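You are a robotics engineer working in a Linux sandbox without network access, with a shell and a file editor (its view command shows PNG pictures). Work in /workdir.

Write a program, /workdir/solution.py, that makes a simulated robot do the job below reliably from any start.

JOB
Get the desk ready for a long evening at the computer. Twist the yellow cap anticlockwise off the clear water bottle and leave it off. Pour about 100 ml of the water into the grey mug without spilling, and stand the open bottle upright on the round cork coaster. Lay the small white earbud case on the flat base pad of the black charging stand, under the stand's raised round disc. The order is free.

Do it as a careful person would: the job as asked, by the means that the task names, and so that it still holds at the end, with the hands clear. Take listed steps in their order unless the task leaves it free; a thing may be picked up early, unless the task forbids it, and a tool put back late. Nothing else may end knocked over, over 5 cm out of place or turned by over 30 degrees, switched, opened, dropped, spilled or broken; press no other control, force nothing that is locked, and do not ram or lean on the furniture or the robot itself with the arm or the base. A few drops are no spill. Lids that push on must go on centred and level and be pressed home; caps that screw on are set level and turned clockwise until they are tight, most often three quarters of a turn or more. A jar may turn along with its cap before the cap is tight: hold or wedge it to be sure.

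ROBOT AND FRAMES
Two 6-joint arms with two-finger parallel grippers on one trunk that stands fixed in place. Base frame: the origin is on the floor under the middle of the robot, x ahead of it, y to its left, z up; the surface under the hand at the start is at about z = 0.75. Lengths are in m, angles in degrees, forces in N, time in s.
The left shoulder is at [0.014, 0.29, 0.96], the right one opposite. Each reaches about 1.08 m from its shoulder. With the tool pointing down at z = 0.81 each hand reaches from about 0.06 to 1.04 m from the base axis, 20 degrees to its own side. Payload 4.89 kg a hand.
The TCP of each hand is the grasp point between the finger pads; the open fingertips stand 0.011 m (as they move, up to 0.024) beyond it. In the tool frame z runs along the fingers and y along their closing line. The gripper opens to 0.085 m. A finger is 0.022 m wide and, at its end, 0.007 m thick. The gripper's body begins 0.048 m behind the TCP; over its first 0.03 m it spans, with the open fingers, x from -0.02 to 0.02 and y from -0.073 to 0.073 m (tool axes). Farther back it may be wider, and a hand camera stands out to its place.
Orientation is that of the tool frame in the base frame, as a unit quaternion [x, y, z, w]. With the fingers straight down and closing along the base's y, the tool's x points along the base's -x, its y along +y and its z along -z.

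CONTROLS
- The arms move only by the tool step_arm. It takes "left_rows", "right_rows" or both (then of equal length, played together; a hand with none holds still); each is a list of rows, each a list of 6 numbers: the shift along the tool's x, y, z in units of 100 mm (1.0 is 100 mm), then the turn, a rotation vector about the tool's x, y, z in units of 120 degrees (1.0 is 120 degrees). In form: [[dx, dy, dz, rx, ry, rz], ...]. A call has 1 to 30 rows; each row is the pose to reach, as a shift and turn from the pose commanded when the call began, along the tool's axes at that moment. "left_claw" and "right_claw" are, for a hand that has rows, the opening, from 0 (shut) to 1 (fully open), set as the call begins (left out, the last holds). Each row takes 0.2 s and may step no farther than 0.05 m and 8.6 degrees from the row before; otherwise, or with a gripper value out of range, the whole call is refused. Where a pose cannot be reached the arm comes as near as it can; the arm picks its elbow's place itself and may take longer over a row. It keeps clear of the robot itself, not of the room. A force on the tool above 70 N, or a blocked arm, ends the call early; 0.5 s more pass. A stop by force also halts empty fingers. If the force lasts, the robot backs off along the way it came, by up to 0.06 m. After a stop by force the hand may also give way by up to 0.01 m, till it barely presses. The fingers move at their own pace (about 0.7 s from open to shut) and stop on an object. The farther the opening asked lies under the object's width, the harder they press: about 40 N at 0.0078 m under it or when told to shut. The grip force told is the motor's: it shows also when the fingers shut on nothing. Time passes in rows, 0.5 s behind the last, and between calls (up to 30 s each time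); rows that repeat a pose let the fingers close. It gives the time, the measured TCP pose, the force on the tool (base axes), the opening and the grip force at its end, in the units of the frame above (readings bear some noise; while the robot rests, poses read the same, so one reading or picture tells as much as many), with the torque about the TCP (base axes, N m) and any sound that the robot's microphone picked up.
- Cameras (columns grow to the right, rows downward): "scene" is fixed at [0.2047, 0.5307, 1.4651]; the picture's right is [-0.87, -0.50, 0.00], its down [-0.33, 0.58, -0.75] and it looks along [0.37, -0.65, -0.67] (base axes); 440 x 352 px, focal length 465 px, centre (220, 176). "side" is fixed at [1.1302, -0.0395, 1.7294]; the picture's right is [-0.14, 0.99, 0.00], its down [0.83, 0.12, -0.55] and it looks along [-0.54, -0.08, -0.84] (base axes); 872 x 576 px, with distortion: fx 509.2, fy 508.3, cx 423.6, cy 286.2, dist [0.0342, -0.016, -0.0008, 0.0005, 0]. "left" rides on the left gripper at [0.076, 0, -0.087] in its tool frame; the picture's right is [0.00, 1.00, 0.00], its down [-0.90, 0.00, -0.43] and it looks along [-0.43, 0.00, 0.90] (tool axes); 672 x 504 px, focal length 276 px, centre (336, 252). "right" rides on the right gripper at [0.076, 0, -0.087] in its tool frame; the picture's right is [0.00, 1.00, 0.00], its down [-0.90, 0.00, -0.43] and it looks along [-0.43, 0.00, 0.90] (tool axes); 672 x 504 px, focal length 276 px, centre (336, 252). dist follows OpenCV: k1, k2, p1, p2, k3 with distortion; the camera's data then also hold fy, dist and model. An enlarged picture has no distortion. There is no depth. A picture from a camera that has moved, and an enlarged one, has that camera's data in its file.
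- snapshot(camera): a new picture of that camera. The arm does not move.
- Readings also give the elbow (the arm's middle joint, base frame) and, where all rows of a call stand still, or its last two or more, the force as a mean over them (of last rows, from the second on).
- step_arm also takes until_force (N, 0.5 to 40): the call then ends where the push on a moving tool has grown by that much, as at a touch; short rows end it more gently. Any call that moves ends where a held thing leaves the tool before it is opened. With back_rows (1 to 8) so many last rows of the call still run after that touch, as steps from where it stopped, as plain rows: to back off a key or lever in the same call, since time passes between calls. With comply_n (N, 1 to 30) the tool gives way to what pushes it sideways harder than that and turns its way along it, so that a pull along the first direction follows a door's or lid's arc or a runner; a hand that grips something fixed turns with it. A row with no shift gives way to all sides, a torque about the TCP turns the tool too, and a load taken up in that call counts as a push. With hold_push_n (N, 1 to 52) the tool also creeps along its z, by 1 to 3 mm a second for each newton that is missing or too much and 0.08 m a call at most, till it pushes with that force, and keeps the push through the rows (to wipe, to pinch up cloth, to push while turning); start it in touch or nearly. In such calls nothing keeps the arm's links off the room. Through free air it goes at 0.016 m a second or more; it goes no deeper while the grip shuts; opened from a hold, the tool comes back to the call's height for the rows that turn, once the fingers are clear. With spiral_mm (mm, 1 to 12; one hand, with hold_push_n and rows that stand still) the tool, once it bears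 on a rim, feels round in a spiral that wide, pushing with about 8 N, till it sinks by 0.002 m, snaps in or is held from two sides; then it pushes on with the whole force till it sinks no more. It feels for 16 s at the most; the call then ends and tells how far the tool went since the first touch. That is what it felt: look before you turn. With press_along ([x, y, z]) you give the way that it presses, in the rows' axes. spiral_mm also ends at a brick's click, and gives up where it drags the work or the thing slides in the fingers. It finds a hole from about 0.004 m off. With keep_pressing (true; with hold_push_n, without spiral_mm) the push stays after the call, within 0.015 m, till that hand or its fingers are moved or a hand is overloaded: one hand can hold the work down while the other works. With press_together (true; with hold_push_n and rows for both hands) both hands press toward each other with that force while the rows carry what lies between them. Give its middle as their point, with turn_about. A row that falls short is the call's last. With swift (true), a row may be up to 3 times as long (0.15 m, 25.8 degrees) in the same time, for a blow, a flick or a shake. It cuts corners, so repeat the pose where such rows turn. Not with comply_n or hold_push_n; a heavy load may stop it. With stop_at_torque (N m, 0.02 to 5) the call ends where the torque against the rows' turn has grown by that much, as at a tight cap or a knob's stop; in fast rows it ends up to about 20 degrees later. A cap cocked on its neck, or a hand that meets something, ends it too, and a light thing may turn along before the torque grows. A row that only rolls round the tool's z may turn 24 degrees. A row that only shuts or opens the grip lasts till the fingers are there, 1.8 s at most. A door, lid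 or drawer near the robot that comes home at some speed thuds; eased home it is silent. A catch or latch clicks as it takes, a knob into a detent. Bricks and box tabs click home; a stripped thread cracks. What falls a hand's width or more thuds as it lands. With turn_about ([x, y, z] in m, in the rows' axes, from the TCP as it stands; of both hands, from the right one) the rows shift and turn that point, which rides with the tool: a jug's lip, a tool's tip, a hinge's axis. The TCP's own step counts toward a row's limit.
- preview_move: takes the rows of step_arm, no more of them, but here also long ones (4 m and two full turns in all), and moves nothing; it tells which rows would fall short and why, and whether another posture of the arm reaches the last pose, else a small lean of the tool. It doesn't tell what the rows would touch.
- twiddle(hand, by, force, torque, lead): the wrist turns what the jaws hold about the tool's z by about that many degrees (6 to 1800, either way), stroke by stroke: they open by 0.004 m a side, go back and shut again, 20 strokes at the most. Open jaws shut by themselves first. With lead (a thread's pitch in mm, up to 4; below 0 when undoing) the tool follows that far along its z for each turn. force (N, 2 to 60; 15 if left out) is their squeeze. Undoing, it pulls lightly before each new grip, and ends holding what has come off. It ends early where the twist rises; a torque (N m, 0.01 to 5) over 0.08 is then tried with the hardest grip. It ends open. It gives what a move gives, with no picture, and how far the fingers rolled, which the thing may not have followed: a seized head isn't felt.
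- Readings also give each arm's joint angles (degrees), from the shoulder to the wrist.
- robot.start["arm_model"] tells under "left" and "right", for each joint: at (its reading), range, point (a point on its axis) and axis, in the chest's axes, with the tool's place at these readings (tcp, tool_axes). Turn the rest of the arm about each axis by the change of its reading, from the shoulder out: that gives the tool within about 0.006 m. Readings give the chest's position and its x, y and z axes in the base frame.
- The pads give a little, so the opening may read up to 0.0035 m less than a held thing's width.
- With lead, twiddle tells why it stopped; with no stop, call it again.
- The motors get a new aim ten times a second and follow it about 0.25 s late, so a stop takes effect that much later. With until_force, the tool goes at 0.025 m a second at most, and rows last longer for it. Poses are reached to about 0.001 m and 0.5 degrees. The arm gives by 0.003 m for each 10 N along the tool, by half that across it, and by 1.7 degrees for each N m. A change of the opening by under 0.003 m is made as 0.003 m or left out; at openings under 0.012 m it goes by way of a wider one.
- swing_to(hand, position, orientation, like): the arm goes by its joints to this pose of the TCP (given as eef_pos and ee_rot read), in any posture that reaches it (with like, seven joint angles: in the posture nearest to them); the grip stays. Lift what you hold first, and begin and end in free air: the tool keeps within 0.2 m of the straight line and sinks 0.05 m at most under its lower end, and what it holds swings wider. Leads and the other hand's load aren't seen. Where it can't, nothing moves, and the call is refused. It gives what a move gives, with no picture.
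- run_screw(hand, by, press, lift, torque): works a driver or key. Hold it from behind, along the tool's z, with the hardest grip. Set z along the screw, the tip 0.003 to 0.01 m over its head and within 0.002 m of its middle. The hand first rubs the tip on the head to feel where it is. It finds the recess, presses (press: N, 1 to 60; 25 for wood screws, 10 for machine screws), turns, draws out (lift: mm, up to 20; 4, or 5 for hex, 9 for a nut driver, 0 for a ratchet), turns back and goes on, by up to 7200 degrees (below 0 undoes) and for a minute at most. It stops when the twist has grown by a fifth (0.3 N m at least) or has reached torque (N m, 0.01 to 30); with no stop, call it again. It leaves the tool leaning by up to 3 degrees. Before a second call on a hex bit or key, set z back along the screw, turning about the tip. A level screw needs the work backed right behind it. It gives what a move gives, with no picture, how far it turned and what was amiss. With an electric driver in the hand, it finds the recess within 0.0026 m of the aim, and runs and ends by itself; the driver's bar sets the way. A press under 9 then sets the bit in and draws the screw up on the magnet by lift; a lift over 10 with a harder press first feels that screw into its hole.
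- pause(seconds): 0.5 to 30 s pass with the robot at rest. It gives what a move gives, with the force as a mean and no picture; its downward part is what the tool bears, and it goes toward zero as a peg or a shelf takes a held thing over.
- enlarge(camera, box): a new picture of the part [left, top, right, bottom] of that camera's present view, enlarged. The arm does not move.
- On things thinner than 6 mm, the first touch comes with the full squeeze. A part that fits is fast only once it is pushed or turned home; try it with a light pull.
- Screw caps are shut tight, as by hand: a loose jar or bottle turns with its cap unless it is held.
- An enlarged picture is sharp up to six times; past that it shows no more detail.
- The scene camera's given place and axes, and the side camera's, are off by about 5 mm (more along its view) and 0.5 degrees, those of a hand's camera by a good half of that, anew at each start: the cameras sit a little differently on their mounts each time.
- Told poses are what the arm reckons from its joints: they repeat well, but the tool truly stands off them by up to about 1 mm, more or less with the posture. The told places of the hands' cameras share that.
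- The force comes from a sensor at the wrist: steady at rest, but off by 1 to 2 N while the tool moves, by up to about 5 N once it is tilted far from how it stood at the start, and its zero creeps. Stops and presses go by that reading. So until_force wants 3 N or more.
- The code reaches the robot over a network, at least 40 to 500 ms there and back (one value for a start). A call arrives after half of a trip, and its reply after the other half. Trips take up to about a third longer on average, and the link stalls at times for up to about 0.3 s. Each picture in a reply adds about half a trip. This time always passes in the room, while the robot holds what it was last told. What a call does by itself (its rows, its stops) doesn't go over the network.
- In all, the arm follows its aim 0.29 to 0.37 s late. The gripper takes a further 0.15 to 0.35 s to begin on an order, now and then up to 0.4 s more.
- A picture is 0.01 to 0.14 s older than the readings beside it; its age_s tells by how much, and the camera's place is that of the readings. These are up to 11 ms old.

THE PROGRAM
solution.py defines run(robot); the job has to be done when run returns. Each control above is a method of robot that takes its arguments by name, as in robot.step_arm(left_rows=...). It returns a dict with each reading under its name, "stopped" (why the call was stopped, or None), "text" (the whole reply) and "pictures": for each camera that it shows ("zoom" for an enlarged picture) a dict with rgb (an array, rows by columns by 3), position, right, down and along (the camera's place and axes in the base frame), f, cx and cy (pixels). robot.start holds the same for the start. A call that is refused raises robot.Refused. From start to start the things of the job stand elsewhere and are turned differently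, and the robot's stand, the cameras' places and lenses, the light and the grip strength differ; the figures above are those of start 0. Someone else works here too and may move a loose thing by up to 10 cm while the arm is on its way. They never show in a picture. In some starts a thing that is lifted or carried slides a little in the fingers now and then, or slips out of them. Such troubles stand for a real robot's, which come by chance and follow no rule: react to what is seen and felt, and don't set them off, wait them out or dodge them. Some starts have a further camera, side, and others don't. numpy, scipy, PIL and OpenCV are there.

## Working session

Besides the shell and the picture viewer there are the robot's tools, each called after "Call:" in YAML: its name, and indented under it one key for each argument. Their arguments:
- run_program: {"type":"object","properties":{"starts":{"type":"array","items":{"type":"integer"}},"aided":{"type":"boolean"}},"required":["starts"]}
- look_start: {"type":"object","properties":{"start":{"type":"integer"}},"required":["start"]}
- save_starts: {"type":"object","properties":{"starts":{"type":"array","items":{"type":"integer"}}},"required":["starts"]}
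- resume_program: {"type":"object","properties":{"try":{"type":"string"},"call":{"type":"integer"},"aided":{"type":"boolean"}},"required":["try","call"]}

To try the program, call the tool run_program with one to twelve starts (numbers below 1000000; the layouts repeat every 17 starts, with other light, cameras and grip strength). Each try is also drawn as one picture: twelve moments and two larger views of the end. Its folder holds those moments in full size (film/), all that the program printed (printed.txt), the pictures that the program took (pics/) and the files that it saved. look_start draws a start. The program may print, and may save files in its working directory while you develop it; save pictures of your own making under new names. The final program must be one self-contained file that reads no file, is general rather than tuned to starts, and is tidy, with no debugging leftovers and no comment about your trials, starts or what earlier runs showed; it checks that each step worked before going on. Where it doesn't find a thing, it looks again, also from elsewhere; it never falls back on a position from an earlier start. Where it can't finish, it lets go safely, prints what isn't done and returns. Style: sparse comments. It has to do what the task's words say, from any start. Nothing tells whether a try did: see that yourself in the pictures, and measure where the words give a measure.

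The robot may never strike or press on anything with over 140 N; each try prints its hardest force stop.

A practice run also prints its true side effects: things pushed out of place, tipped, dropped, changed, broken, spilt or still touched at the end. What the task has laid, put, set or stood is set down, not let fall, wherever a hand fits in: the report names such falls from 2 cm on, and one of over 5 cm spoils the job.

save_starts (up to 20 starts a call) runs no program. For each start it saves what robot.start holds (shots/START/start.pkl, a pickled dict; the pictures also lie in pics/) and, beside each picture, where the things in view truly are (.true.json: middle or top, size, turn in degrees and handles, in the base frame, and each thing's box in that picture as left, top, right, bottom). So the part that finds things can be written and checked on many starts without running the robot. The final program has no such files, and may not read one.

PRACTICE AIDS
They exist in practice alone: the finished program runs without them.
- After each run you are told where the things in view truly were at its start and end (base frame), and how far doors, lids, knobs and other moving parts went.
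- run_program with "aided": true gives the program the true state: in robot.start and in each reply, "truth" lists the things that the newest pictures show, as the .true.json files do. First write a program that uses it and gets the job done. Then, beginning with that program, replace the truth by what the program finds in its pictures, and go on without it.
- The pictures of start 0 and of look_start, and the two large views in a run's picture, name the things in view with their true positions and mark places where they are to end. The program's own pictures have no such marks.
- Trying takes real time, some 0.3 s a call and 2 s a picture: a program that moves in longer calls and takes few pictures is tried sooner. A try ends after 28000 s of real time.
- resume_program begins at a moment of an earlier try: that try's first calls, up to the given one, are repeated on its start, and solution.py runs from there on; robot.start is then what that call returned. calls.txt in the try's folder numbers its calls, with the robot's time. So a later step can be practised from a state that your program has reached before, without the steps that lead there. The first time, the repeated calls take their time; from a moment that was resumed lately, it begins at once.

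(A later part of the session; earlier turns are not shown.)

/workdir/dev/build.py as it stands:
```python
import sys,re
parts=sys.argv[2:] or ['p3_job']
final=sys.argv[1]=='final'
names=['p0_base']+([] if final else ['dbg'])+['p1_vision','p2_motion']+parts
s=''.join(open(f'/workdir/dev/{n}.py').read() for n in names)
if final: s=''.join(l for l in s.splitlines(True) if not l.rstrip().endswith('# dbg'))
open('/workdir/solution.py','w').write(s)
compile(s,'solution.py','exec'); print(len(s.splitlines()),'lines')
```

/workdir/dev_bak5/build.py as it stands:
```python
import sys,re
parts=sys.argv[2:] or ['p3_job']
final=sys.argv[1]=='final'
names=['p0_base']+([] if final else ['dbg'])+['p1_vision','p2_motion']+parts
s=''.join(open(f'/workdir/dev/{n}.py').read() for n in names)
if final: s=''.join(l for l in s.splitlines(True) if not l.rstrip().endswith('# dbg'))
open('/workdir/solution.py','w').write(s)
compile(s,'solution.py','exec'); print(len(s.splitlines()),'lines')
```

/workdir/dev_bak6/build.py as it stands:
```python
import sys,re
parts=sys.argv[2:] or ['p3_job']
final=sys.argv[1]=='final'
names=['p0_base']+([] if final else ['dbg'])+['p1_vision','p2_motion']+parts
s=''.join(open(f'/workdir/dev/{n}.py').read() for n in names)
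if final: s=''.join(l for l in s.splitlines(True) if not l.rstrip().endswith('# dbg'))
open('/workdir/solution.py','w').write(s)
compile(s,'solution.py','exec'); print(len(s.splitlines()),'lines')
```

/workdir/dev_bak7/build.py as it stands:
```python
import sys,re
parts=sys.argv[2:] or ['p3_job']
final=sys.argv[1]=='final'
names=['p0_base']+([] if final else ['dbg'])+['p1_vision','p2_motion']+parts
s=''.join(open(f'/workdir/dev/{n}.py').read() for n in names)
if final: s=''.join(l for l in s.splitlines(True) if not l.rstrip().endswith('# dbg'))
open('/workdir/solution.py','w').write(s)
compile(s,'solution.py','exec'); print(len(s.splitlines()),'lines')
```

Call:
resume_program:
  try: "052_start139"
  call: 146
  aided: true

```text
start 139: the program crashed; ended at 678 s after 250 calls; force stops 0; side effects: bud case is still touched; bud lid is still touched; picture: runs/059_start139/film.png
truly, at the start (base frame, m): water bottle middle [0.47, 0.054, 0.856], turned 143.0 degrees; mug middle [0.57, -0.126, 0.797], turned -38.0 degrees; coaster top [0.494, 0.166, 0.756], turned 87.0 degrees; earbud case middle [0.795, -0.076, 0.758], turned 112.0 degrees; charging stand base pad top [0.947, -0.024, 0.767], turned -79.0 degrees; lid middle [0.47, 0.054, 0.96], turned 143.0 degrees; yellow pencil middle [0.742, 0.448, 0.828], turned -86.0 degrees; blue pencil middle [0.729, 0.449, 0.819], turned -86.0 degrees; blue phone middle [0.722, 0.155, 0.754], turned 11.0 degrees; pen pot middle [0.728, 0.435, 0.799], turned -90.0 degrees; coaster middle [0.494, 0.166, 0.753], turned 87.0 degrees; desk lamp middle [0.646, 0.542, 0.955], turned 85.0 degrees; buckle watch strap middle [0.723, 0.018, 0.752], turned to 0.9 degrees (shut -20.0, open 75.0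); pen middle [0.683, -0.1, 0.755], turned -88.0 degrees; desk lamp plug middle [0.735, 0.626, 0.9], turned -11.0 degrees
truly, at the end (base frame, m): water bottle middle [0.496, 0.165, 0.862], turned 148.0 degrees; mug middle [0.57, -0.126, 0.797], turned -38.0 degrees; coaster top [0.494, 0.166, 0.756], turned 87.0 degrees; earbud case middle [0.876, -0.054, 0.815], turned 102.0 degrees; charging stand base pad top [0.947, -0.024, 0.767], turned -79.0 degrees; earbud case lid middle [0.876, -0.054, 0.828], turned to 0.3 degrees (shut 0.0, open 105.0); phone charging disc middle [0.947, 0.005, 0.881], turned to -0.0 degrees (shut 0.0, open 73.0); escape key middle [0.885, -0.149, 0.779], slid to -0.0 (shut 0.0, open 0.004); tab key middle [0.866, -0.153, 0.778], slid to -0.0 (shut 0.0, open 0.004); caps lock key middle [0.847, -0.154, 0.777], slid to -0.0 (shut 0.0, open 0.004); charging stand middle [0.961, -0.022, 0.817], turned -79.0 degrees; one key middle [0.884, -0.168, 0.779], slid to -0.0 (shut 0.0, open 0.004); shift key middle [0.827, -0.158, 0.776], slid to -0.0 (shut 0.0, open 0.004); control key middle [0.809, -0.148, 0.776], slid to -0.0 (shut 0.0, open 0.004); letter q key middle [0.865, -0.176, 0.778], slid to -0.0 (shut 0.0, open 0.004); letter a key middle [0.845, -0.18, 0.777], slid to -0.0 (shut 0.0, open 0.004)
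truly, parts that move: buckle watch strap turns from -20 (shut) to 75 (open) degrees: 0.9 at the start, -4.7 to 1.5 on the way, 1.3 at the end; earbud case lid turns from 0 (shut) to 105 (open) degrees: 0.1 at the start, -0 to 1.2 on the way, 0.3 at the end; space bar slides from 0 (shut) to 4 (open) mm: -0 at the start, -0 to -0 on the way, -0 at the end; alt key slides from 0 (shut) to 4 (open) mm: -0 at the start, -0 to -0 on the way, -0 at the end; long watch strap turns from -20 (shut) to 75 (open) degrees: 0.8 at the start, 0.7 to 0.8 on the way, 0.8 at the end; system key slides from 0 (shut) to 4 (open) mm: -0 at the start, -0 to -0 on the way, -0 at the end; letter v key slides from 0 (shut) to 4 (open) mm: -0 at the start, -0 to -0 on the way, -0 at the end; letter c key slides from 0 (shut) to 4 (open) mm: -0 at the start, -0 to -0 on the way, -0 at the end
natural: the right hand stopped: stopped in row 14 (right hand): the held thing left the tool; the 
drop 0 -0.065 0 0.057 0
   landed tilt 0 [0.87, -0.04, 0.758] 98.0 lid -0.0
   press_lid True tilt 0 [0.87, -0.04, 0.758] 98.0 lid -0.0
   move_case_clear stuck: no clear way for the right hand
   fold_case_down None tilt 0 [0.72, -0.22, 0.758] 107.0 lid 1.2
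   press_lid True tilt 0 [0.72, -0.22, 0.758] 107.0 lid -0.0
   end None 118s tilt 0 [0.951, -0.025, 0.775] 101.0 lid []
drop 1 -0.23 0.033 0.057 0
   landed tilt 14 [0.766, -0.05, 0.763] 89.0 lid -0.0
   end None 83s tilt 0 [0.951, -0.025, 0.775] 102.0 lid []
drop 2 -0.245 -0.031 0.057 10
   landed tilt 5 [0.712, -0.103, 0.761] 138.0 lid -0.0
   press_lid True tilt 5 [0.712, -0.103, 0.761] 138.0 lid -0.0
   draw_case None tilt 3 [0.697, -0.114, 0.76] 146.0 lid -0.0
   move_case_clear stuck: there is no room for the fingers round the case
   end None 123s tilt 0 [0.951, -0.026, 0.775] 101.0 lid []
Traceback (most recent call last):
  File "solution.py", line 1712, in run
    pose = next(p for p in (pose + [0, 0, 0, t, 0, 0] for t in (0, 15, -15, 30, -30, 45, -45, 60)) if arm.room([p], ('clutter',))[0] > 0.02 and arm.route(shifted(p, 0.02 * UP)))
StopIteration
```

```bash
cd /workdir && ls dev tmp | head -150 && wc -l dev/p*.py && python3 dev/build.py final && python3 tmp/lint.py; wc solution.py
```

```text
dev:
build.py
core0.py
dbg.py
e1.py
e10.py
e11.py
e12.py
e13.py
e13d.py
e14.py
e15.py
e16.py
e17.py
e18.py
e19.py
e19a.py
e2.py
e3.py
e4.py
e5.py
e6.py
e7.py
e8.py
e9.py
p0_base.py
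p1_vision.py
p2_motion.py
p3_job.py
st.py

tmp:
a.png
b.png
c.png
clutter.pkl
ed.py
extra.py
f0.txt
f1.txt
fake.py
final_024.py
final_029.py
final_048.py
final_049.py
fix1.py
fix2.py
fix3.py
fix4.py
fix5.py
fix6.py
fix7.py
fix8.py
fix9.py
k.sh
l.sh
lint.py
log.txt
m.py
mkstate.py
mont.py
n.py
o0
o0.txt
o1
o1.txt
probe1.py
probe2.py
s.py
stand.pkl
t1.py
t10.py
t11.py
t12.py
t13.py
t14.py
t15.py
t16.py
t17.py
t18.py
t19.py
t2.py
t20.py
t21.py
t22.py
t23.py
t24.py
t25.py
t26.py
t27.py
t28.py
t3.py
t30.py
t31.py
t32.py
t33.py
t34.py
t35.py
t36.py
t37.py
t38.py
t39.py
t4.py
t40.py
t5.py
t6.py
t7.py
t8.py
t9.py
u.py
why.py
   90 dev/p0_base.py
  451 dev/p1_vision.py
  295 dev/p2_motion.py
  806 dev/p3_job.py
 1642 total
1609 lines
unused top ['run']
Stuck unused [] set()
View unused [] set()
Desk unused [] set()
Arm unused [] set()
Eye unused [] set()
Job unused [] set()
 1609  9065 76448 solution.py
```

```bash
cd /workdir && cat dev/p3_job.py | head -420
```

```text
# ---------------------------------------------------------------- looking

RIGHT_REST = np.array([0.45, -0.42, 1.2, 0, 90, 180])
# Before and after the left wrist is turned over.
LEFT_REST = {1: np.array([0.33, 0.42, 1.25, -180, 90, 0]), -1: np.array([0.52, 0.38, 1.29, -10, 0, 0])}
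SURVEY = [(0.52, -0.42, 1.2, -15), (0.72, -0.22, 1.15, 10), (0.68, -0.12, 1.18, 120), (0.56, 0.13, 1.17, 25),
          (0.52, -0.14, 1.2, 0)]
# height looked at, distance, half the width in view, and slants of the view to try
SIGHTS = {'bottle': (CAP_TOP, 0.22, 0.05, (8, 20, 35, 48)), 'mug': (MUG_H, 0.29, 0.085, (10, 20, 30)),
          'coaster': (0, 0.38, 0.085, (10, 25, 35, 45, 52)), 'case': (CASE_H, 0.34, 0.07, (8, 18, 30)),
          'stand': (0.06, 0.4, 0.1, (42, 48))}


class Eye:
    """The right hand's camera."""

    def __init__(self, robot, desk, arm):
        self.robot, self.desk, self.arm = robot, desk, arm
        self.mount = self.tint = None
        self.views, self.last, self.look, self.capped = [], None, None, True

    def snapshot(self):
        return self.robot.snapshot(camera='right')['pictures']['right']

    def survey(self):
        pictures = []
        wobble = np.random.uniform(-1, 1, 4) * [0.03, 0.05, 0.02, 15] * bool(self.views)
        for x, y, z, yaw in SURVEY + wobble:
            pose = np.array([x, y, z, yaw, 90, 180])
            if self.arm.route(pose) is not None:
                self.arm.travel(pose, step=0.045)
                pictures.append(self.snapshot())
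        if not pictures:
            raise Stuck('the desk could not be looked over')
        if self.mount is None:
            self.mount, self.tint = calibrate(pictures + [self.robot.start['pictures']['right']]), desk_tint(pictures)
            log('mount', self.mount, self.tint)  # dbg
        self.views = [View(p, self.mount, self.tint) for p in pictures]

    def zoom(self, point, half):
        """An enlarged view round a point; None if the point is out of the picture."""
        x, y, z = (point - self.arm.position - self.arm.axes @ EYE) @ self.arm.axes @ EYE_AXES
        middle = np.array([x, y]) / max(z, 0.01) * FOCAL + np.array(FRAME) / 2
        if (middle < 10).any() or (middle > np.array(FRAME) - 10).any():
            return None
        size = np.array([4 / 3, 1]) * half * FOCAL / z
        box = np.r_[np.maximum(middle - size, 0), np.minimum(middle + size, FRAME)]
        picture = self.robot.enlarge(camera='right', box=[int(v) for v in box])['pictures']['zoom']
        self.last = View(picture, self.mount, self.tint)
        return self.last

    def viewpoint(self, name, near, slants=None, towards=None, avoid=()):
        """A pose within reach from which the camera has a free view of a place; None if there is none."""
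        height, distance, half, usual = SIGHTS[name]
        point, arm = at(near, height), self.arm
        radial = arm.radial(point)
        towards = radial if towards is None else towards
        blockers = [b for b in (*avoid, arm.other.bodies([arm.other.pose])) if b is not None]
        for farther, slant, turn in product((1, 1.25, 1.55), slants or usual, (0, 25, -25, 50, -50, 80, -80)):
            yaw, dip = radial + wrap(towards + turn - radial), min(90, 130 - slant)
            eye = point - farther * distance * aim(yaw, 90 - slant)[:, 2]
            pose = np.r_[eye - aim(yaw, dip, 180) @ EYE, yaw, dip, 180]
            sight = np.c_[np.linspace(eye, point, 12), np.linspace(0, 0.4 * half, 12)][:-3]
            free = min(self.desk.room(sight, (name, 'top', 'clutter', 'coaster')).min(),
                       *(between(sight, b).min() for b in blockers), 1)
            if free > 0 and arm.room([pose], avoid=avoid)[0] > 0.03 and arm.route(pose) is not None:
                return pose
        return None

    def go(self, name, near, slants=None, avoid=()):
        pose = self.viewpoint(name, near, slants, avoid=avoid)
        if pose is not None:
            self.arm.travel(pose, step=0.045)
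        return pose is not None

    def looks(self, name):
        """The forms in which a thing may show."""
        forms = {'bottle': ('bottle' if self.capped else 'neck',), 'case': STANCES, 'stand': ('puck',)}
        return forms.get(name, (name,))

    def glance(self, name, near):
        """Measures a thing from where the camera is."""
        height, _, half, _ = SIGHTS[name]
        view = self.zoom(at(near, height), half)
        if view is not None and name == 'bottle':
            view.eye = view.eye - self.desk.ground(near) * UP
        for look in () if view is None else self.looks(name):
            place = measure_stand(view, near) if name == 'stand' else measure(view, look, near, half)
            if place is not None:
                log('glance', name, near[:2], place, look)  # dbg
                self.look = look
                return place
        log('glance', name, near[:2], None)  # dbg
        return None

    def guesses(self, name):
        near = self.desk.places.get(name)
        if near is not None:
            yield near, None
            view = View(self.snapshot(), self.mount, self.tint)
            yield from ((place[1:], None) for look in self.looks(name) for place in spot(view, look, near)[:2])
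            yield near, (25, 35, 45)
        for fresh in (near is not None, True):
            if fresh:
                self.survey()
            ranked = zip_longest(*(candidates(self.views, look)[:3] for look in self.looks(name)))
            yield from ((place, None) for places in ranked for place in places if place is not None)

    def find(self, name):
        """Looks closely at a thing, searching farther afield when it isn't where it was."""
        for guess, slants in self.guesses(name):
            for _ in range(2):
                if not self.go(name, guess, slants):
                    break
                guess, before = self.glance(name, guess), guess
                if guess is None:
                    break
                if apart(guess, before) < (0.06 if name == 'stand' else 0.025):
                    self.desk.places[name] = guess
                    if name == 'mug':
                        self.desk.handle = handle_bearing([self.last], guess)
                    return guess
        self.desk.places.pop(name, None)
        raise Stuck(f'the {name} was not found')


# ---------------------------------------------------------------- the job

WANTED_ML, ENOUGH_ML = 100, 88
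GRIP_H, BOTTLE_GRIP, CARRY_H, MOST_SLIDE = 0.09, 0.061, 0.045, 0.024
RING_HELD = np.array([RING_H - GRIP_H, 0, 0])
CAP_GRIP_H, CASE_GRIP_H, CASE_DIP = CAP_H + 0.013, 0.0245, 50
CASE_LOAD = np.array([(0, y, 0.013, 0.018) for y in (-0.012, 0.012)])
# A case that has slid may hang open from its lid.
SAGGING_LOAD = np.vstack([CASE_LOAD + k * np.array([0.014, 0, 0.016, 0]) for k in range(3)])
CAP_LOAD = np.array([(0, 0, 0.016, 0.017)])
KEEP_OFF = (('bottle', 0.08), ('mug', 0.1), ('coaster', 0.09), ('case', 0.11))
# What the bottle can hold at a tilt, and where its lip then goes: over the rim, and short of the mug's middle.
HOLDS_TILT, HOLDS_ML = zip((66, 464), (70, 449), (74, 424), (78, 379), (82, 304), (90, 126), (94, 51), (98, 10),
                           (104, 0))
LIP_TILT, LIP_OVER, LIP_SHORT = zip((0, 0.17, 0.1), (25, 0.155, 0.045), (45, 0.11, 0.012), (60, 0.067, 0.009),
                                    (70, 0.042, 0.009), (80, 0.03, 0.009), (90, 0.024, 0.009), (104, 0.022, 0.009))
ALL_TILTS = range(0, 105, 8)


def pour_poses(pouring, ring, tilts):
    mug, yaw, side, lift = pouring
    lip = ring + unit(ring) * (BOTTLE_H - RING_H) + [0, side * NECK_R, 0]
    poses = []
    for tilt in tilts:
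        over = np.interp(tilt, LIP_TILT, LIP_OVER) + lift * np.interp(tilt, [0, 16, 25, 70], [0, 1, 1, 0])
        place = at(mug, MUG_H + over) - np.interp(tilt, LIP_TILT, LIP_SHORT) * side * heading(yaw - 90)
        poses.append(np.r_[place - aim(yaw, 0, side * tilt) @ lip, yaw, 0, side * tilt])
    return poses


def side_approach(place, height, yaw):
    """The left hand's way to a bottle: above and behind it, behind it, round it."""
    grasp = np.r_[at(place, height + GRIP_H), yaw, 0, 0]
    behind = shifted(grasp, 0.02 * UP - 0.042 * heading(yaw))
    return [shifted(behind, 0.16 * UP), behind, grasp]


class Job:
    def __init__(self, robot):
        self.robot, self.desk = robot, Desk()
        self.left, self.right = Arm(robot, self.desk, 'left'), Arm(robot, self.desk, 'right')
        self.left.other, self.right.other = self.right, self.left
        self.eye = Eye(robot, self.desk, self.right)
        self.troubles = (Stuck, robot.Refused)
        self.poured = self.steepest = 0.0
        self.pouring = self.ring = self.aimed = None

    def look_round(self):
        desk, eye, arm = self.desk, self.eye, self.left
        arm.move(np.r_[arm.pose[:2], LEFT_REST[1][2:]], 0.04)
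        arm.travel(LEFT_REST[1], step=0.045)
        eye.survey()
        clutter, desk.front = clutter_map(eye.views)
        desk.set_clutter(clutter)
        for name in ('bottle', 'mug', 'coaster', 'case'):
            for place in candidates(eye.views, name)[:1]:
                desk.places[name] = place[:3]
                desk.claim(name)
        log('survey', desk.front, desk.places)  # dbg
        for name in ('stand', 'coaster'):
            with suppress(Stuck):
                self.find(name)

    def find(self, name):
        first = name not in self.desk.places
        place = self.eye.find(name)
        if first or name == 'case':
            self.desk.claim(name)
        return place

    def rest_right(self):
        self.right.travel(RIGHT_REST, step=0.045)

    def put_down(self, pose, name):
        """Lowers what the right hand holds from just over the pose till it touches, and opens."""
        arm = self.right
        arm.feel(shifted(pose, -0.008 * UP))
        log('put', name, arm.position - pose[:3], arm.force, arm.width)  # dbg
        self.let_go(name)

    def let_go(self, name):
        arm = self.right
        arm.move(shifted(arm.pose, 0.0005 * UP))
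        arm.grip(arm.width + 0.02)
        arm.load = NO_LOAD
        self.desk.places[name] = np.r_[arm.pose[:2], arm.pose[3] + 90]

    def put_aside(self, name, height, dip):
        """Lays what the right hand holds on a free spot of the desk."""
        arm = self.right
        for place in self.desk.free_spots(arm.position, KEEP_OFF) + self.desk.free_spots(arm.position):
            end = np.r_[at(place, height), arm.radial(place), dip, 180]
            above = shifted(end, 0.035 * UP)
            if arm.room([end], ('top',), arm.width + 0.02, NO_LOAD)[0] > 0.015 and arm.route(above) is not None:
                arm.travel(above)
                self.put_down(end, name)
                return arm.move(shifted(end, 0.1 * UP))
        raise Stuck(f'there is no free spot for the {name}')

    # The water

    def best_side(self, place, height):
        """The roomiest way for the left hand to a bottle standing at the place."""
        arm, options = self.left, []
        for yaw in range(-100, 70, 5):
            stages = side_approach(place, height, yaw)
            poses = [stages[0]] + line(stages, 0.045) + ([self.hover(stages[-1])] if len(arm.load) else [])
            room = arm.room(poses, ('bottle', 'arm'), OPEN, NO_LOAD).min()
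            options.append((min(room, 0.03) - 1e-4 * abs(yaw - arm.radial(place) - 10), room, stages))
        _, room, stages = max(options, key=lambda option: option[0])
        log('side', room, stages[-1])  # dbg
        if room < 0.003:
            raise Stuck('the left hand has no room there')
        return stages

    def turn_left_wrist_over(self):
        """With the wrist turned over, a level hand can work close to the desk."""
        arm = self.left
        for height in (1.3, 1.25, 1.34):
            if arm.flip > 0:
                arm.travel(np.array([0.36, 0.06, height, -110, 0, 0]), step=0.045)
                with suppress(self.robot.Refused):
                    arm.swing(np.array([0.526, 0.06, height, -70, 0, 0]), -1)
        if arm.flip > 0:
            raise Stuck('the left wrist could not be turned over')

    def holds_bottle(self):
        return len(self.left.load) > 0 and abs(self.left.width - BOTTLE_GRIP) < 0.006

    def slide(self):
        return RING_HELD[0] - np.linalg.norm(self.ring)

    def hover(self, end):
        """The pose above this one that holds the bottle upright, even if it has turned in the fingers."""
        dip = np.clip(-bearing(self.ring[::2]), -2, 25)
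        return np.r_[end[:3] + (CARRY_H + self.slide()) * UP, end[3], dip, 0]

    def take_bottle(self):
        arm, eye = self.left, self.eye
        for _ in range(4):
            bottle = self.find('bottle')
            self.rest_right()
            self.turn_left_wrist_over()
            stages = self.best_side(bottle, self.desk.ground(bottle))
            arm.grip(OPEN)
            arm.travel(stages[0])
            watched = eye.go('bottle', bottle, (20, 30, 40, 48), [arm.bodies([stages[0]] + line(stages, 0.045))])
            for k, stage in enumerate(stages):
                if k == 1:
                    arm.move(stage)
                elif k == 2 and arm.feel(stage, 5, 0.005):
                    break
                seen = eye.glance('bottle', bottle) if watched else bottle
                if seen is None or apart(seen, bottle) > 0.008:
                    break
            else:
                if abs(arm.grip(0) - BOTTLE_GRIP) < 0.006:
                    self.ring, arm.load = RING_HELD, bottle_spheres(RING_HELD)
                    return
                arm.grip(OPEN)
            arm.follow(line([arm.pose] + stages[:k][::-1]))
            self.rest_right()
            arm.travel(LEFT_REST[-1])
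        raise Stuck('the bottle could not be gripped')

    def twist_cap_off(self, bottle):
        arm = self.right
        height = self.desk.ground(bottle) + CAP_TOP - CAP_H + CAP_GRIP_H
        pose = np.r_[at(bottle, height), arm.radial(bottle) - 60, 90, 180]
        if arm.solve(shifted(pose, 0.05 * UP + 0.01 * heading(arm.radial(bottle)))) is None:
            self.rest_right()
            self.stand_aside(at(bottle) - 0.2 * heading(arm.radial(bottle)))
            raise Stuck('the cap was out of reach')
        arm.grip(0.052)
        arm.travel(shifted(pose, 0.05 * UP))
        if not arm.feel(pose, 6, 0.005):
            for _ in range(3):
                reply = arm.note(self.robot.twiddle(hand='right', by=-900, force=30, torque=2, lead=-3))
                log(reply['stopped'], reply['text'][-250:], arm.angles, arm.width)  # dbg
                if 'come off' in reply['text']:
                    break
            arm.pose = np.r_[arm.position, arm.angles[0] - arm.angles[6], 90, 180]
            if abs(arm.width - 2 * CAP_R) < 0.004:
                arm.grip(0)
                if not arm.feel(shifted(arm.pose, 0.025 * UP), 10, 0.005):
                    arm.load, self.eye.capped = CAP_LOAD, False
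                    return self.put_aside('cap', CAP_GRIP_H, 90)
        arm.grip(0.052)
        arm.move(shifted(arm.pose, 0.05 * UP))

    def uncap(self):
        for tries_left in (3, 2, 1, 0):
            self.right.grip(OPEN)
            bottle = self.find('bottle')
            self.eye.capped = cap_is_on(self.eye.last, bottle)
            if not self.eye.capped:
                return
            if tries_left:
                self.twist_cap_off(bottle)
        raise Stuck('the cap did not come off')

    def plan_pour(self, mug):
        """Chooses from where to pour, and from where the camera sees into the mug meanwhile."""
        arm, options, plans = self.left, [], []
        for yaw, side, lift in product(range(-110, 40, 6), (1, -1), (0, 0.035)):
            poses = pour_poses((mug, yaw, side, lift), self.ring, ALL_TILTS)
            room = arm.room(poses, ('arm',))
            cost = 1e-4 * abs(yaw - arm.radial(mug)) + 0.1 * lift + 0.002 * (side < 0)
            if room.min() > 0.004:
                options.append((room.min() + np.minimum(room, 0.03).mean() - cost, (mug, yaw, side, lift), poses))
        for score, pouring, poses in sorted(options, key=lambda option: -option[0]):
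            way = arm.route(poses[0], margin=0.012)
            here, arm.pose = arm.pose, poses[0]
            watch = way and self.eye.viewpoint('mug', mug, (28,), pouring[1] + 90 * pouring[2], [arm.bodies(poses)])
            arm.pose = here
            if watch is not None:
                far = np.linalg.norm(watch[:3] - at(mug, MUG_H))
                plans.append((score - 0.15 * max(corner[2] for corner in way) - 0.1 * far, pouring, watch))
            if len(plans) == 16:
                break
        if not plans:
            raise Stuck('there is no room to pour')
        log('pour plan', max(plans, key=lambda plan: plan[0]))  # dbg
        return max(plans, key=lambda plan: plan[0])[1:]

    def tilt(self, goal, turn):
        arm = self.left
        now = abs(arm.pose[5])
        tilts = np.linspace(now, goal, math.ceil(abs(goal - now) / turn) + 1)[1:]
        arm.follow(pour_poses(self.pouring, self.aimed, tilts))

    def aim_lip(self):
        """Looks where the neck is and makes up for a slide; false if the bottle has to be gripped anew."""
        arm = self.left
        view = self.eye.zoom(arm.position + arm.axes @ self.ring, 0.07)
        ring = view and ring_in_hand(view, arm.position, arm.axes)
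        if ring is None:
            return False
        if np.linalg.norm(ring - self.aimed) < 0.007:
            return True
        tilt = abs(arm.pose[5]) - 4
        self.tilt(tilt, 4)
        self.ring, arm.load = ring, bottle_spheres(ring)
        log('slid', ring, self.slide(), arm.room(pour_poses(self.pouring, ring, ALL_TILTS)))  # dbg
        if arm.room(pour_poses(self.pouring, ring, ALL_TILTS)).min() < -0.003:
            return False
        self.aimed = ring
        arm.move(pour_poses(self.pouring, ring, [tilt])[0], 0.007)
        return self.slide() < MOST_SLIDE

    def read_mug(self, mug):
        """Updates what has been poured; false if the mug or its water isn't seen as expected."""
        seen = self.eye.glance('mug', mug)
        if seen is None or apart(seen, mug) > 0.006:
            return False
        water = water_in(self.eye.last, seen)
        log('water', self.left.tilted(), water, self.left.pose[5])  # dbg
        if water is not None:
            self.poured = water
        return water is not None

    def lift_bottle(self):
        if self.desk.places.pop('bottle', None) is not None:
            self.left.move(shifted(self.left.pose, CARRY_H * UP), 0.01)

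    def carry(self, goal):
        self.lift_bottle()
        self.left.travel(goal, margin=0.012, step=0.02)
        if not self.holds_bottle():
            raise Stuck('the bottle slipped')

    def next_tilt(self):
        """The tilt at which most of the missing water will have run out, if it is running already."""
        tilt = self.left.tilted()
        self.steepest = max(self.steepest, tilt)
        holds = np.interp(tilt, HOLDS_TILT, HOLDS_ML) - min(50, 0.7 * (WANTED_ML - self.poured))
        return max(np.interp(holds, HOLDS_ML[::-1], HOLDS_TILT[::-1]), tilt + 0.2, self.steepest - 1.5)

    def pour(self):
        """Pours in steps, reading the mug after each. Ends early if the bottle has to be gripped anew."""
        arm = self.left
        for _ in range(3):
            mug = self.find('mug')
            self.rest_right()
            self.lift_bottle()
            self.aimed = self.ring
            self.pouring, watch = self.plan_pour(mug)
            self.carry(pour_poses(self.pouring, self.aimed, [0])[0])
            self.right.travel(watch, step=0.045)
            if not self.read_mug(mug):
                continue
            tilt, steady = HOLDS_TILT[0], True
```

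```bash
cd /workdir && sed -n 420,806p dev/p3_job.py
```

```text
            tilt, steady = HOLDS_TILT[0], True
            self.tilt(tilt, 4)
            while steady and self.read_mug(mug) and self.poured < WANTED_ML - 6 and tilt < HOLDS_TILT[-1]:
                tilt, steady = self.next_tilt(), self.aim_lip()
                if steady:
                    self.tilt(tilt, 2)
                    arm.rest(3)
            self.tilt(0, 5)
            if (self.read_mug(mug) and self.poured > ENOUGH_ML) or not steady:
                return
        raise Stuck(f'the mug holds about {self.poured:.0f} ml')

    def stand_bottle(self):
        coaster = self.desk.places['coaster'] if 'coaster' in self.desk.places else self.find('coaster')
        for _ in range(4):
            end = self.best_side(coaster, COASTER_H)[-1]
            self.rest_right()
            self.carry(self.hover(end))
            coaster = self.find('coaster')
            if apart(coaster, end) < 0.006:
                self.rest_right()
                return self.lower_bottle(end)
        raise Stuck('the coaster was not under the bottle')

    def stand_aside(self, near):
        """Stands the bottle on a free spot of the desk."""
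        self.lift_bottle()
        for place in self.desk.free_spots(near)[::4]:
            try:
                end = self.best_side(place, 0)[-1]
            except Stuck:
                continue
            if self.left.route(self.hover(end), margin=0.012) is not None:
                self.carry(self.hover(end))
                return self.lower_bottle(end)
        raise Stuck('there is no free spot for the bottle')

    def lower_bottle(self, end):
        self.left.feel(np.r_[end[:3] - 0.012 * UP, self.left.pose[3:]])
        log('stood', self.left.position - end[:3], self.left.force)  # dbg
        self.release_bottle()

    def release_bottle(self):
        arm = self.left
        arm.grip(OPEN)
        arm.load = NO_LOAD
        self.desk.places['bottle'] = np.r_[arm.pose[:2], 0]
        above, behind, _ = side_approach(arm.pose, arm.pose[2] - DESK - GRIP_H, arm.pose[3])
        arm.move(behind, 0.01)
        arm.move(above)
        arm.travel(LEFT_REST[-1])

    def bottle_on_coaster(self):
        bottle, coaster = self.find('bottle'), self.find('coaster')
        log('bottle on coaster', bottle, coaster)  # dbg
        return apart(bottle, coaster) < 0.014

    def serve_water(self):
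        for tries_left in (3, 2, 1, 0):
            if not self.holds_bottle():
                if self.poured > ENOUGH_ML and self.bottle_on_coaster():
                    return
                if not tries_left:
                    raise Stuck('the bottle kept sliding or did not stay on the coaster')
                self.find('mug')
                self.take_bottle()
            if self.poured <= ENOUGH_ML:
                if 'bottle' in self.desk.places:
                    self.uncap()
                self.pour()
            if self.poured > ENOUGH_ML:
                self.stand_bottle()
            else:
                self.rest_right()
                self.stand_aside(self.left.position)

    # The earbud case

    def case_grasp(self, case, dip, sides):
        """The roomiest grasp as (room, pose, opening); sides are turns from closing along the case's length."""
        arm, options = self.right, []
        for side in sides:
            turn = wrap(case[2] + 90 + side - arm.radial(case))
            opening = (CASE_W if side % 180 else CASE_L) + 0.016
            pose = np.r_[at(case, CASE_GRIP_H), arm.radial(case) + turn, dip, 180]
            pose[:3] -= heading(pose[3]) * (0.003 if dip < 90 else 0)
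            if abs(turn) < (150 if dip == 90 else 110):
                room = arm.room(line([shifted(pose, 0.1 * UP), pose]), ('top', 'case'), opening, NO_LOAD).min()
                options.append((min(room, 0.02) - abs(turn) * 1e-5, pose, opening))
        return max(options, key=lambda option: option[0], default=(-1, None, None))

    def grasp_from_above(self, case, sides, dips=(90,)):
        """The steepest grasp that has room, as (pose, opening). Failing that, the case is drawn aside."""
        for least, dip in product((0, -0.002), dips):
            room, pose, opening = self.case_grasp(case, dip, sides)
            log('upright grasp', room, pose, opening)  # dbg
            if room > least and self.right.route(shifted(pose, 0.1 * UP)):
                return pose, opening
        self.draw_case(case)
        raise Stuck('there is no room for the fingers round the case')

    def case_still_there(self):
        case = self.desk.places['case']
        view = self.eye.zoom(at(case, CASE_H), 0.06)
        return view is not None and case_shows(view, case, self.eye.look)

    def pick_case(self, pose, opening):
        """True once the case is in the hand."""
        arm = self.right
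        arm.grip(opening)
        arm.travel(shifted(pose, 0.1 * UP))
        if self.case_still_there():
            arm.move(shifted(pose, 0.035 * UP))
            if self.case_still_there() and (not arm.feel(pose, 6, 0.005) or arm.position[2] < pose[2] + 0.004):
                if abs(arm.grip(0) - (opening - 0.018)) < 0.005:
                    arm.load = CASE_LOAD
                    log('case held', arm.width)  # dbg
                    arm.move(shifted(pose, 0.02 * UP), 0.01)
                    del self.desk.places['case']
                    return True
                log('case width', arm.width)  # dbg
                arm.grip(opening)
        log('case not picked')  # dbg
        arm.move(shifted(pose, 0.1 * UP))
        return False

    def move_case_clear(self, case):
        """Lifts the case from above to a spot where it can be taken aslant."""
        arm = self.right
        pose, opening = self.grasp_from_above(case, (0, 90, 180, 270), (90, 77, 65))
        ends = []
        for point, turn in product(self.desk.free_spots(case)[:150:3], (0, 40, -40)):
            place = np.r_[point[:2], arm.radial(point) + turn + 90]
            end = np.r_[at(place, CASE_GRIP_H), pose[3] + wrap(place[2] - case[2], 180), pose[4:]]
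            room = min(self.case_grasp(place, CASE_DIP, (0, 180))[0], arm.room([end], ('top', 'case'), opening)[0])
            ends.append((min(room, 0.018) - 0.02 * apart(place, case), end))
        if not ends:
            raise Stuck('there is no free spot for the case')
        end = max(ends, key=lambda option: option[0])[1]
        if self.pick_case(pose, opening):
            arm.travel(shifted(end, 0.025 * UP), margin=0.012, step=0.025)
            self.put_down(end, 'case')
            arm.move(shifted(end, 0.1 * UP))

    def case_on_pad(self):
        """True if the case lies on the pad. One that lies askew on the stand's base is drawn off it."""
        stand = self.find('stand')
        case = pale_body(self.eye.last, stand - [0.035, 0, 0], PAD_H + CASE_H / 2)
        log('on pad', case, stand)  # dbg
        if case is not None and apart(case, stand) > 0.015 and self.desk.off_stand(at(case)) < 0.03:
            self.draw_case(case)
        return case is not None and apart(case, stand) < 0.015

    def way_to_pad(self):
        """The right hand's poses in front of the stand, over the pad and on it."""
        arm, stand, options = self.right, self.desk.places['stand'], []
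        for turn in (0, 10, -10, 20, -20):
            ahead = heading(stand[2] + turn)
            end = np.r_[at(stand, PAD_H + CASE_GRIP_H) - 0.003 * ahead, stand[2] + turn, CASE_DIP, 180]
            way = [shifted(end, 0.04 * UP - 0.08 * ahead), shifted(end, 0.01 * UP), end]
            room = arm.room(way, ('stand',), OPEN).min()
            if room > 0.008 and arm.route(way[0], margin=0.012) is not None:
                options.append((min(room, 0.014) - 2e-4 * abs(turn), way))
        if not options:
            raise Stuck('there is no room in front of the stand')
        return max(options, key=lambda option: option[0])[1]

    def tip_case_over(self, case):
        """Takes a case that stands on its edge from above and sets it down leaning, so that it settles lid up."""
        lid = lid_side(self.eye.last, case)
        pose, opening = self.grasp_from_above(case, (0, 180))
        if self.pick_case(pose, opening):
            self.put_aside('case', CASE_GRIP_H, 135 if abs(wrap(lid - pose[3])) > 90 else 45)

    def fold_case_down(self):
        """Sets the case on the desk. One that hangs open is folded shut by a stroke, forwards or backwards."""
        arm, spots = self.right, self.desk.free_spots(self.right.position, KEEP_OFF)
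        arm.load = SAGGING_LOAD
        for place in sorted(spots, key=lambda place: apart(place, arm.position)):
            end = np.r_[at(place, CASE_GRIP_H), arm.radial(place), arm.pose[4], 180]
            above, ends = shifted(end, 0.06 * UP), [shifted(end, k * heading(end[3])) for k in (-0.03, 0.03)]
            if (arm.room(ends, ('top',), arm.width + 0.02, CASE_LOAD).min() > 0.008
                    and arm.route(above, margin=0.002) and self.eye.viewpoint('case', place) is not None):
                break
        else:
            raise Stuck('there is no free spot for the case')
        arm.travel(above, margin=0.002)
        for stroke in np.outer([0, -1, 1], heading(end[3])):
            if stroke.any() and not arm.feel(shifted(arm.pose, 0.012 * stroke - 0.002 * UP)):
                arm.feel(shifted(arm.pose, 0.02 * (stroke - UP)))
            log('stroke', stroke, arm.position - end[:3], arm.force)  # dbg
            arm.feel(np.r_[arm.pose[:2], end[2] - 0.005, end[3:]], step=0.003)
            log('fold', end, arm.position - end[:3])  # dbg
            if arm.position[2] < end[2] + 0.025:
                break
        self.let_go('case')
        arm.move(shifted(arm.pose, 0.1 * UP))

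    def pinch_case(self, case):
        """Pinches a case that stands open on its edges."""
        arm = self.right
        pose = shifted(self.grasp_from_above(case, (90, 270))[0], (CASE_W - CASE_GRIP_H) * UP)
        arm.grip(OPEN)
        arm.travel(shifted(pose, 0.05 * UP))
        if not arm.feel(pose, 6, 0.005):
            arm.grip(CASE_H - 0.002)
            log('pinched', arm.width)  # dbg
            arm.grip(0.06)
        arm.move(shifted(pose, 0.08 * UP))

    def poise_finger(self, case, points=(0.04 * UP, -0.01 * UP)):
        """Starts the shut fingertips on a way through points that count from the case's top; returns its poses."""
        arm, yaw, top = self.right, self.right.radial(case), at(case, self.desk.ground(case) + CASE_H)
        for dip in (90, 75, 62, 50):
            tip = aim(yaw, dip, 180) @ [0.011 * (dip < 90), 0, 0.0235]
            way = line([np.r_[top + point - tip, yaw, dip, 180] for point in points], 0.003)
            if arm.room(way[:-3], ('top', 'case', 'clutter'), 0.001).min() > 0.003:
                arm.grip(0)
                arm.travel(way[0])
                return way
        raise Stuck('there is no room over the case')

    def lift_finger(self):
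        self.right.move(shifted(self.right.pose, 0.04 * UP))
        self.right.grip(OPEN)

    def press_lid(self, case):
        """Presses lightly on the lid, giving way along its arc. True if the fingertips stop as on a shut lid."""
        arm, way = self.right, self.poise_finger(case)
        with suppress(Stuck):
            arm.follow(way, until_force=10, comply_n=2)
        log('pressed', arm.position - at(case), arm.force)  # dbg
        shut = abs(arm.position[2] - way[-1][2] - 0.01) < 0.0055
        self.lift_finger()
        return shut

    def stroke_lid(self, case):
        """Strokes over a lid that stands open, from either side."""
        for out in heading(case[2] + np.array([90, -90])):
            arc = np.array([(0.055, 0.05), (0.055, 0.024), (0.005, 0.024), (-0.012, 0.004)]) @ [out, UP]
            with suppress(Stuck):
                self.right.follow(self.poise_finger(case, arc), until_force=6)
                self.lift_finger()

    def draw_case(self, case):
        """Draws the case with a fingertip to where there is more room."""
        arm, way = self.right, self.poise_finger(case)
        shifts = 0.065 * heading(np.arange(0, 360, 15))
        shifts = shifts[[arm.room([shifted(way[-4], s)], ('top', 'case', 'clutter'))[0] > 0.003 for s in shifts]]
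        if len(shifts) and arm.feel(shifted(way[-1], -0.008 * UP), 4, 0.003):
            room = sum(np.minimum(self.desk.bare(at(case) + k * shifts, ('case',)), 0.04) for k in (0.5, 0.75, 1))
            shift = shifts[np.argmax(room - 0.2 * shifts @ heading(arm.radial(case)))]
            log('touch', shift, arm.position - way[-1][:3], arm.force)  # dbg
            with suppress(Stuck):
                arm.follow(line([arm.pose, shifted(arm.pose, shift)], 0.0025), hold_push_n=4,
                           press_along=(-UP @ arm.axes).tolist())
            log('drawn', arm.position - way[-1][:3], arm.force)  # dbg
            self.desk.places['case'] = case + shift
        self.lift_finger()

    def shut_case(self):
        """Makes sure that a case which has slid or slipped is shut and rests on the desk alone."""
        shut = False
        for remedy in (self.pinch_case, self.stroke_lid, self.press_lid, self.pinch_case, self.draw_case) * 2:
            case = self.desk.places['case']
            if not self.eye.go('case', case):
                return
            seen = self.eye.glance('case', case)
            middle = pale_body(self.eye.last, case, CASE_H, 0.6, 21) if seen is None else seen
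            log('open case', seen, middle, case)  # dbg
            if middle is None or on_map(self.desk.keyboard, *middle[:2]) < 0:
                return
            if shut and seen is not None and apart(seen, case) < 0.005:
                return
            case = self.desk.places['case'] = np.r_[middle[:2], case[2]] if seen is None else seen
            shut = seen is not None and (self.press_lid(case) or self.eye.look == 'case on edge')
            if not shut:
                with suppress(Stuck):
                    remedy(case)

    def take_case(self):
        """Ends with the case held aslant, lid up. One that lies on its lid is first stood on its edge."""
        for _ in range(8):
            case = self.find('case')
            room, pose, opening = self.case_grasp(case, CASE_DIP, (0, 180))
            log('slanted grasp', room, pose)  # dbg
            if self.eye.look == 'case on edge':
                self.tip_case_over(case)
            elif room < 0.005:
                self.move_case_clear(case)
            elif self.pick_case(pose, opening):
                if not lid_is_down(self.eye.last, at(case), case[2]):
                    return
                self.put_aside('case', CASE_GRIP_H, 135)
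        raise Stuck('the case could not be picked up')

    def lay_case(self):
        arm = self.right
        self.find('mug')
        if self.case_on_pad():
            return
        self.take_case()
        before, over, end = self.way_to_pad()
        arm.travel(before, margin=0.012)
        foot = arm.position + 0.003 * heading(before[3]) - CASE_GRIP_H * UP
        view = self.eye.zoom(foot + CASE_H / 2 * UP, 0.05)
        if view is None or lid_is_down(view, foot, before[3] + 90) is not False:
            raise Stuck('the case slid in the fingers')
        try:
            if arm.feel(over, 5, 0.005):
                raise Stuck('something is in the way of the pad')
            self.put_down(end, 'case')
            arm.move(over, 0.006)
        finally:
            arm.move(before, 0.012)
        arm.move(shifted(before, 0.07 * UP - 0.04 * heading(before[3])))
        if not self.case_on_pad():
            raise Stuck('the case is not on the pad')

    # When something goes wrong

    def free_right_hand(self):
        arm = self.right
        arm.rest(1)
        name = 'cap' if arm.load is CAP_LOAD else 'case' if len(arm.load) else None
        if name and arm.width < 0.01:
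            self.desk.places[name] = np.r_[arm.position[:2], arm.pose[3] + 90]
            arm.load = NO_LOAD
            arm.move(shifted(arm.pose, 0.05 * UP))
        elif name == 'cap':
            self.put_aside('cap', CAP_GRIP_H, 90)
        elif name == 'case':
            self.fold_case_down()
        if name == 'case':
            self.recover(self.shut_case)
        self.rest_right()
        arm.grip(OPEN)

    def steady_left_hand(self):
        if self.left.pose[5]:
            self.tilt(0, 5)
        if len(self.left.load) and not self.holds_bottle():
            self.release_bottle()

    def free_left_hand(self):
        if self.holds_bottle() and 'bottle' in self.desk.places:
            self.release_bottle()
        elif self.holds_bottle():
            self.stand_aside(self.left.position)

    def recover(self, *steps):
        for step in steps:
            with suppress(*self.troubles):
                step()

    def attempt(self, step):
        """Tries a step a few times; returns why it failed, or None."""
        reason = None
        for _ in range(6):
            try:
                if len(self.right.load):
                    self.free_right_hand()
                return step()
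            except self.troubles as trouble:
                log('trouble', trouble)  # dbg
                reason = str(trouble)
                self.recover(self.steady_left_hand, self.free_right_hand)
        self.recover(self.free_left_hand)
        return reason


def run(robot):
    job = Job(robot)
    reason = job.attempt(job.look_round)
    if reason:
        print('Nothing is done:', reason)
        return
    job.attempt(job.serve_water)
    case = job.attempt(job.lay_case)
    # Once more, as the bottle or the coaster may have been moved meanwhile.
    water = job.attempt(job.serve_water)
    job.recover(job.free_right_hand)
    if water:
        print('Not done: opening the bottle, pouring and standing it on the coaster;', water)
    if case:
        print('Not done: laying the earbud case on the stand;', case)
    print(f'The mug holds about {job.poured:.0f} ml.')
```

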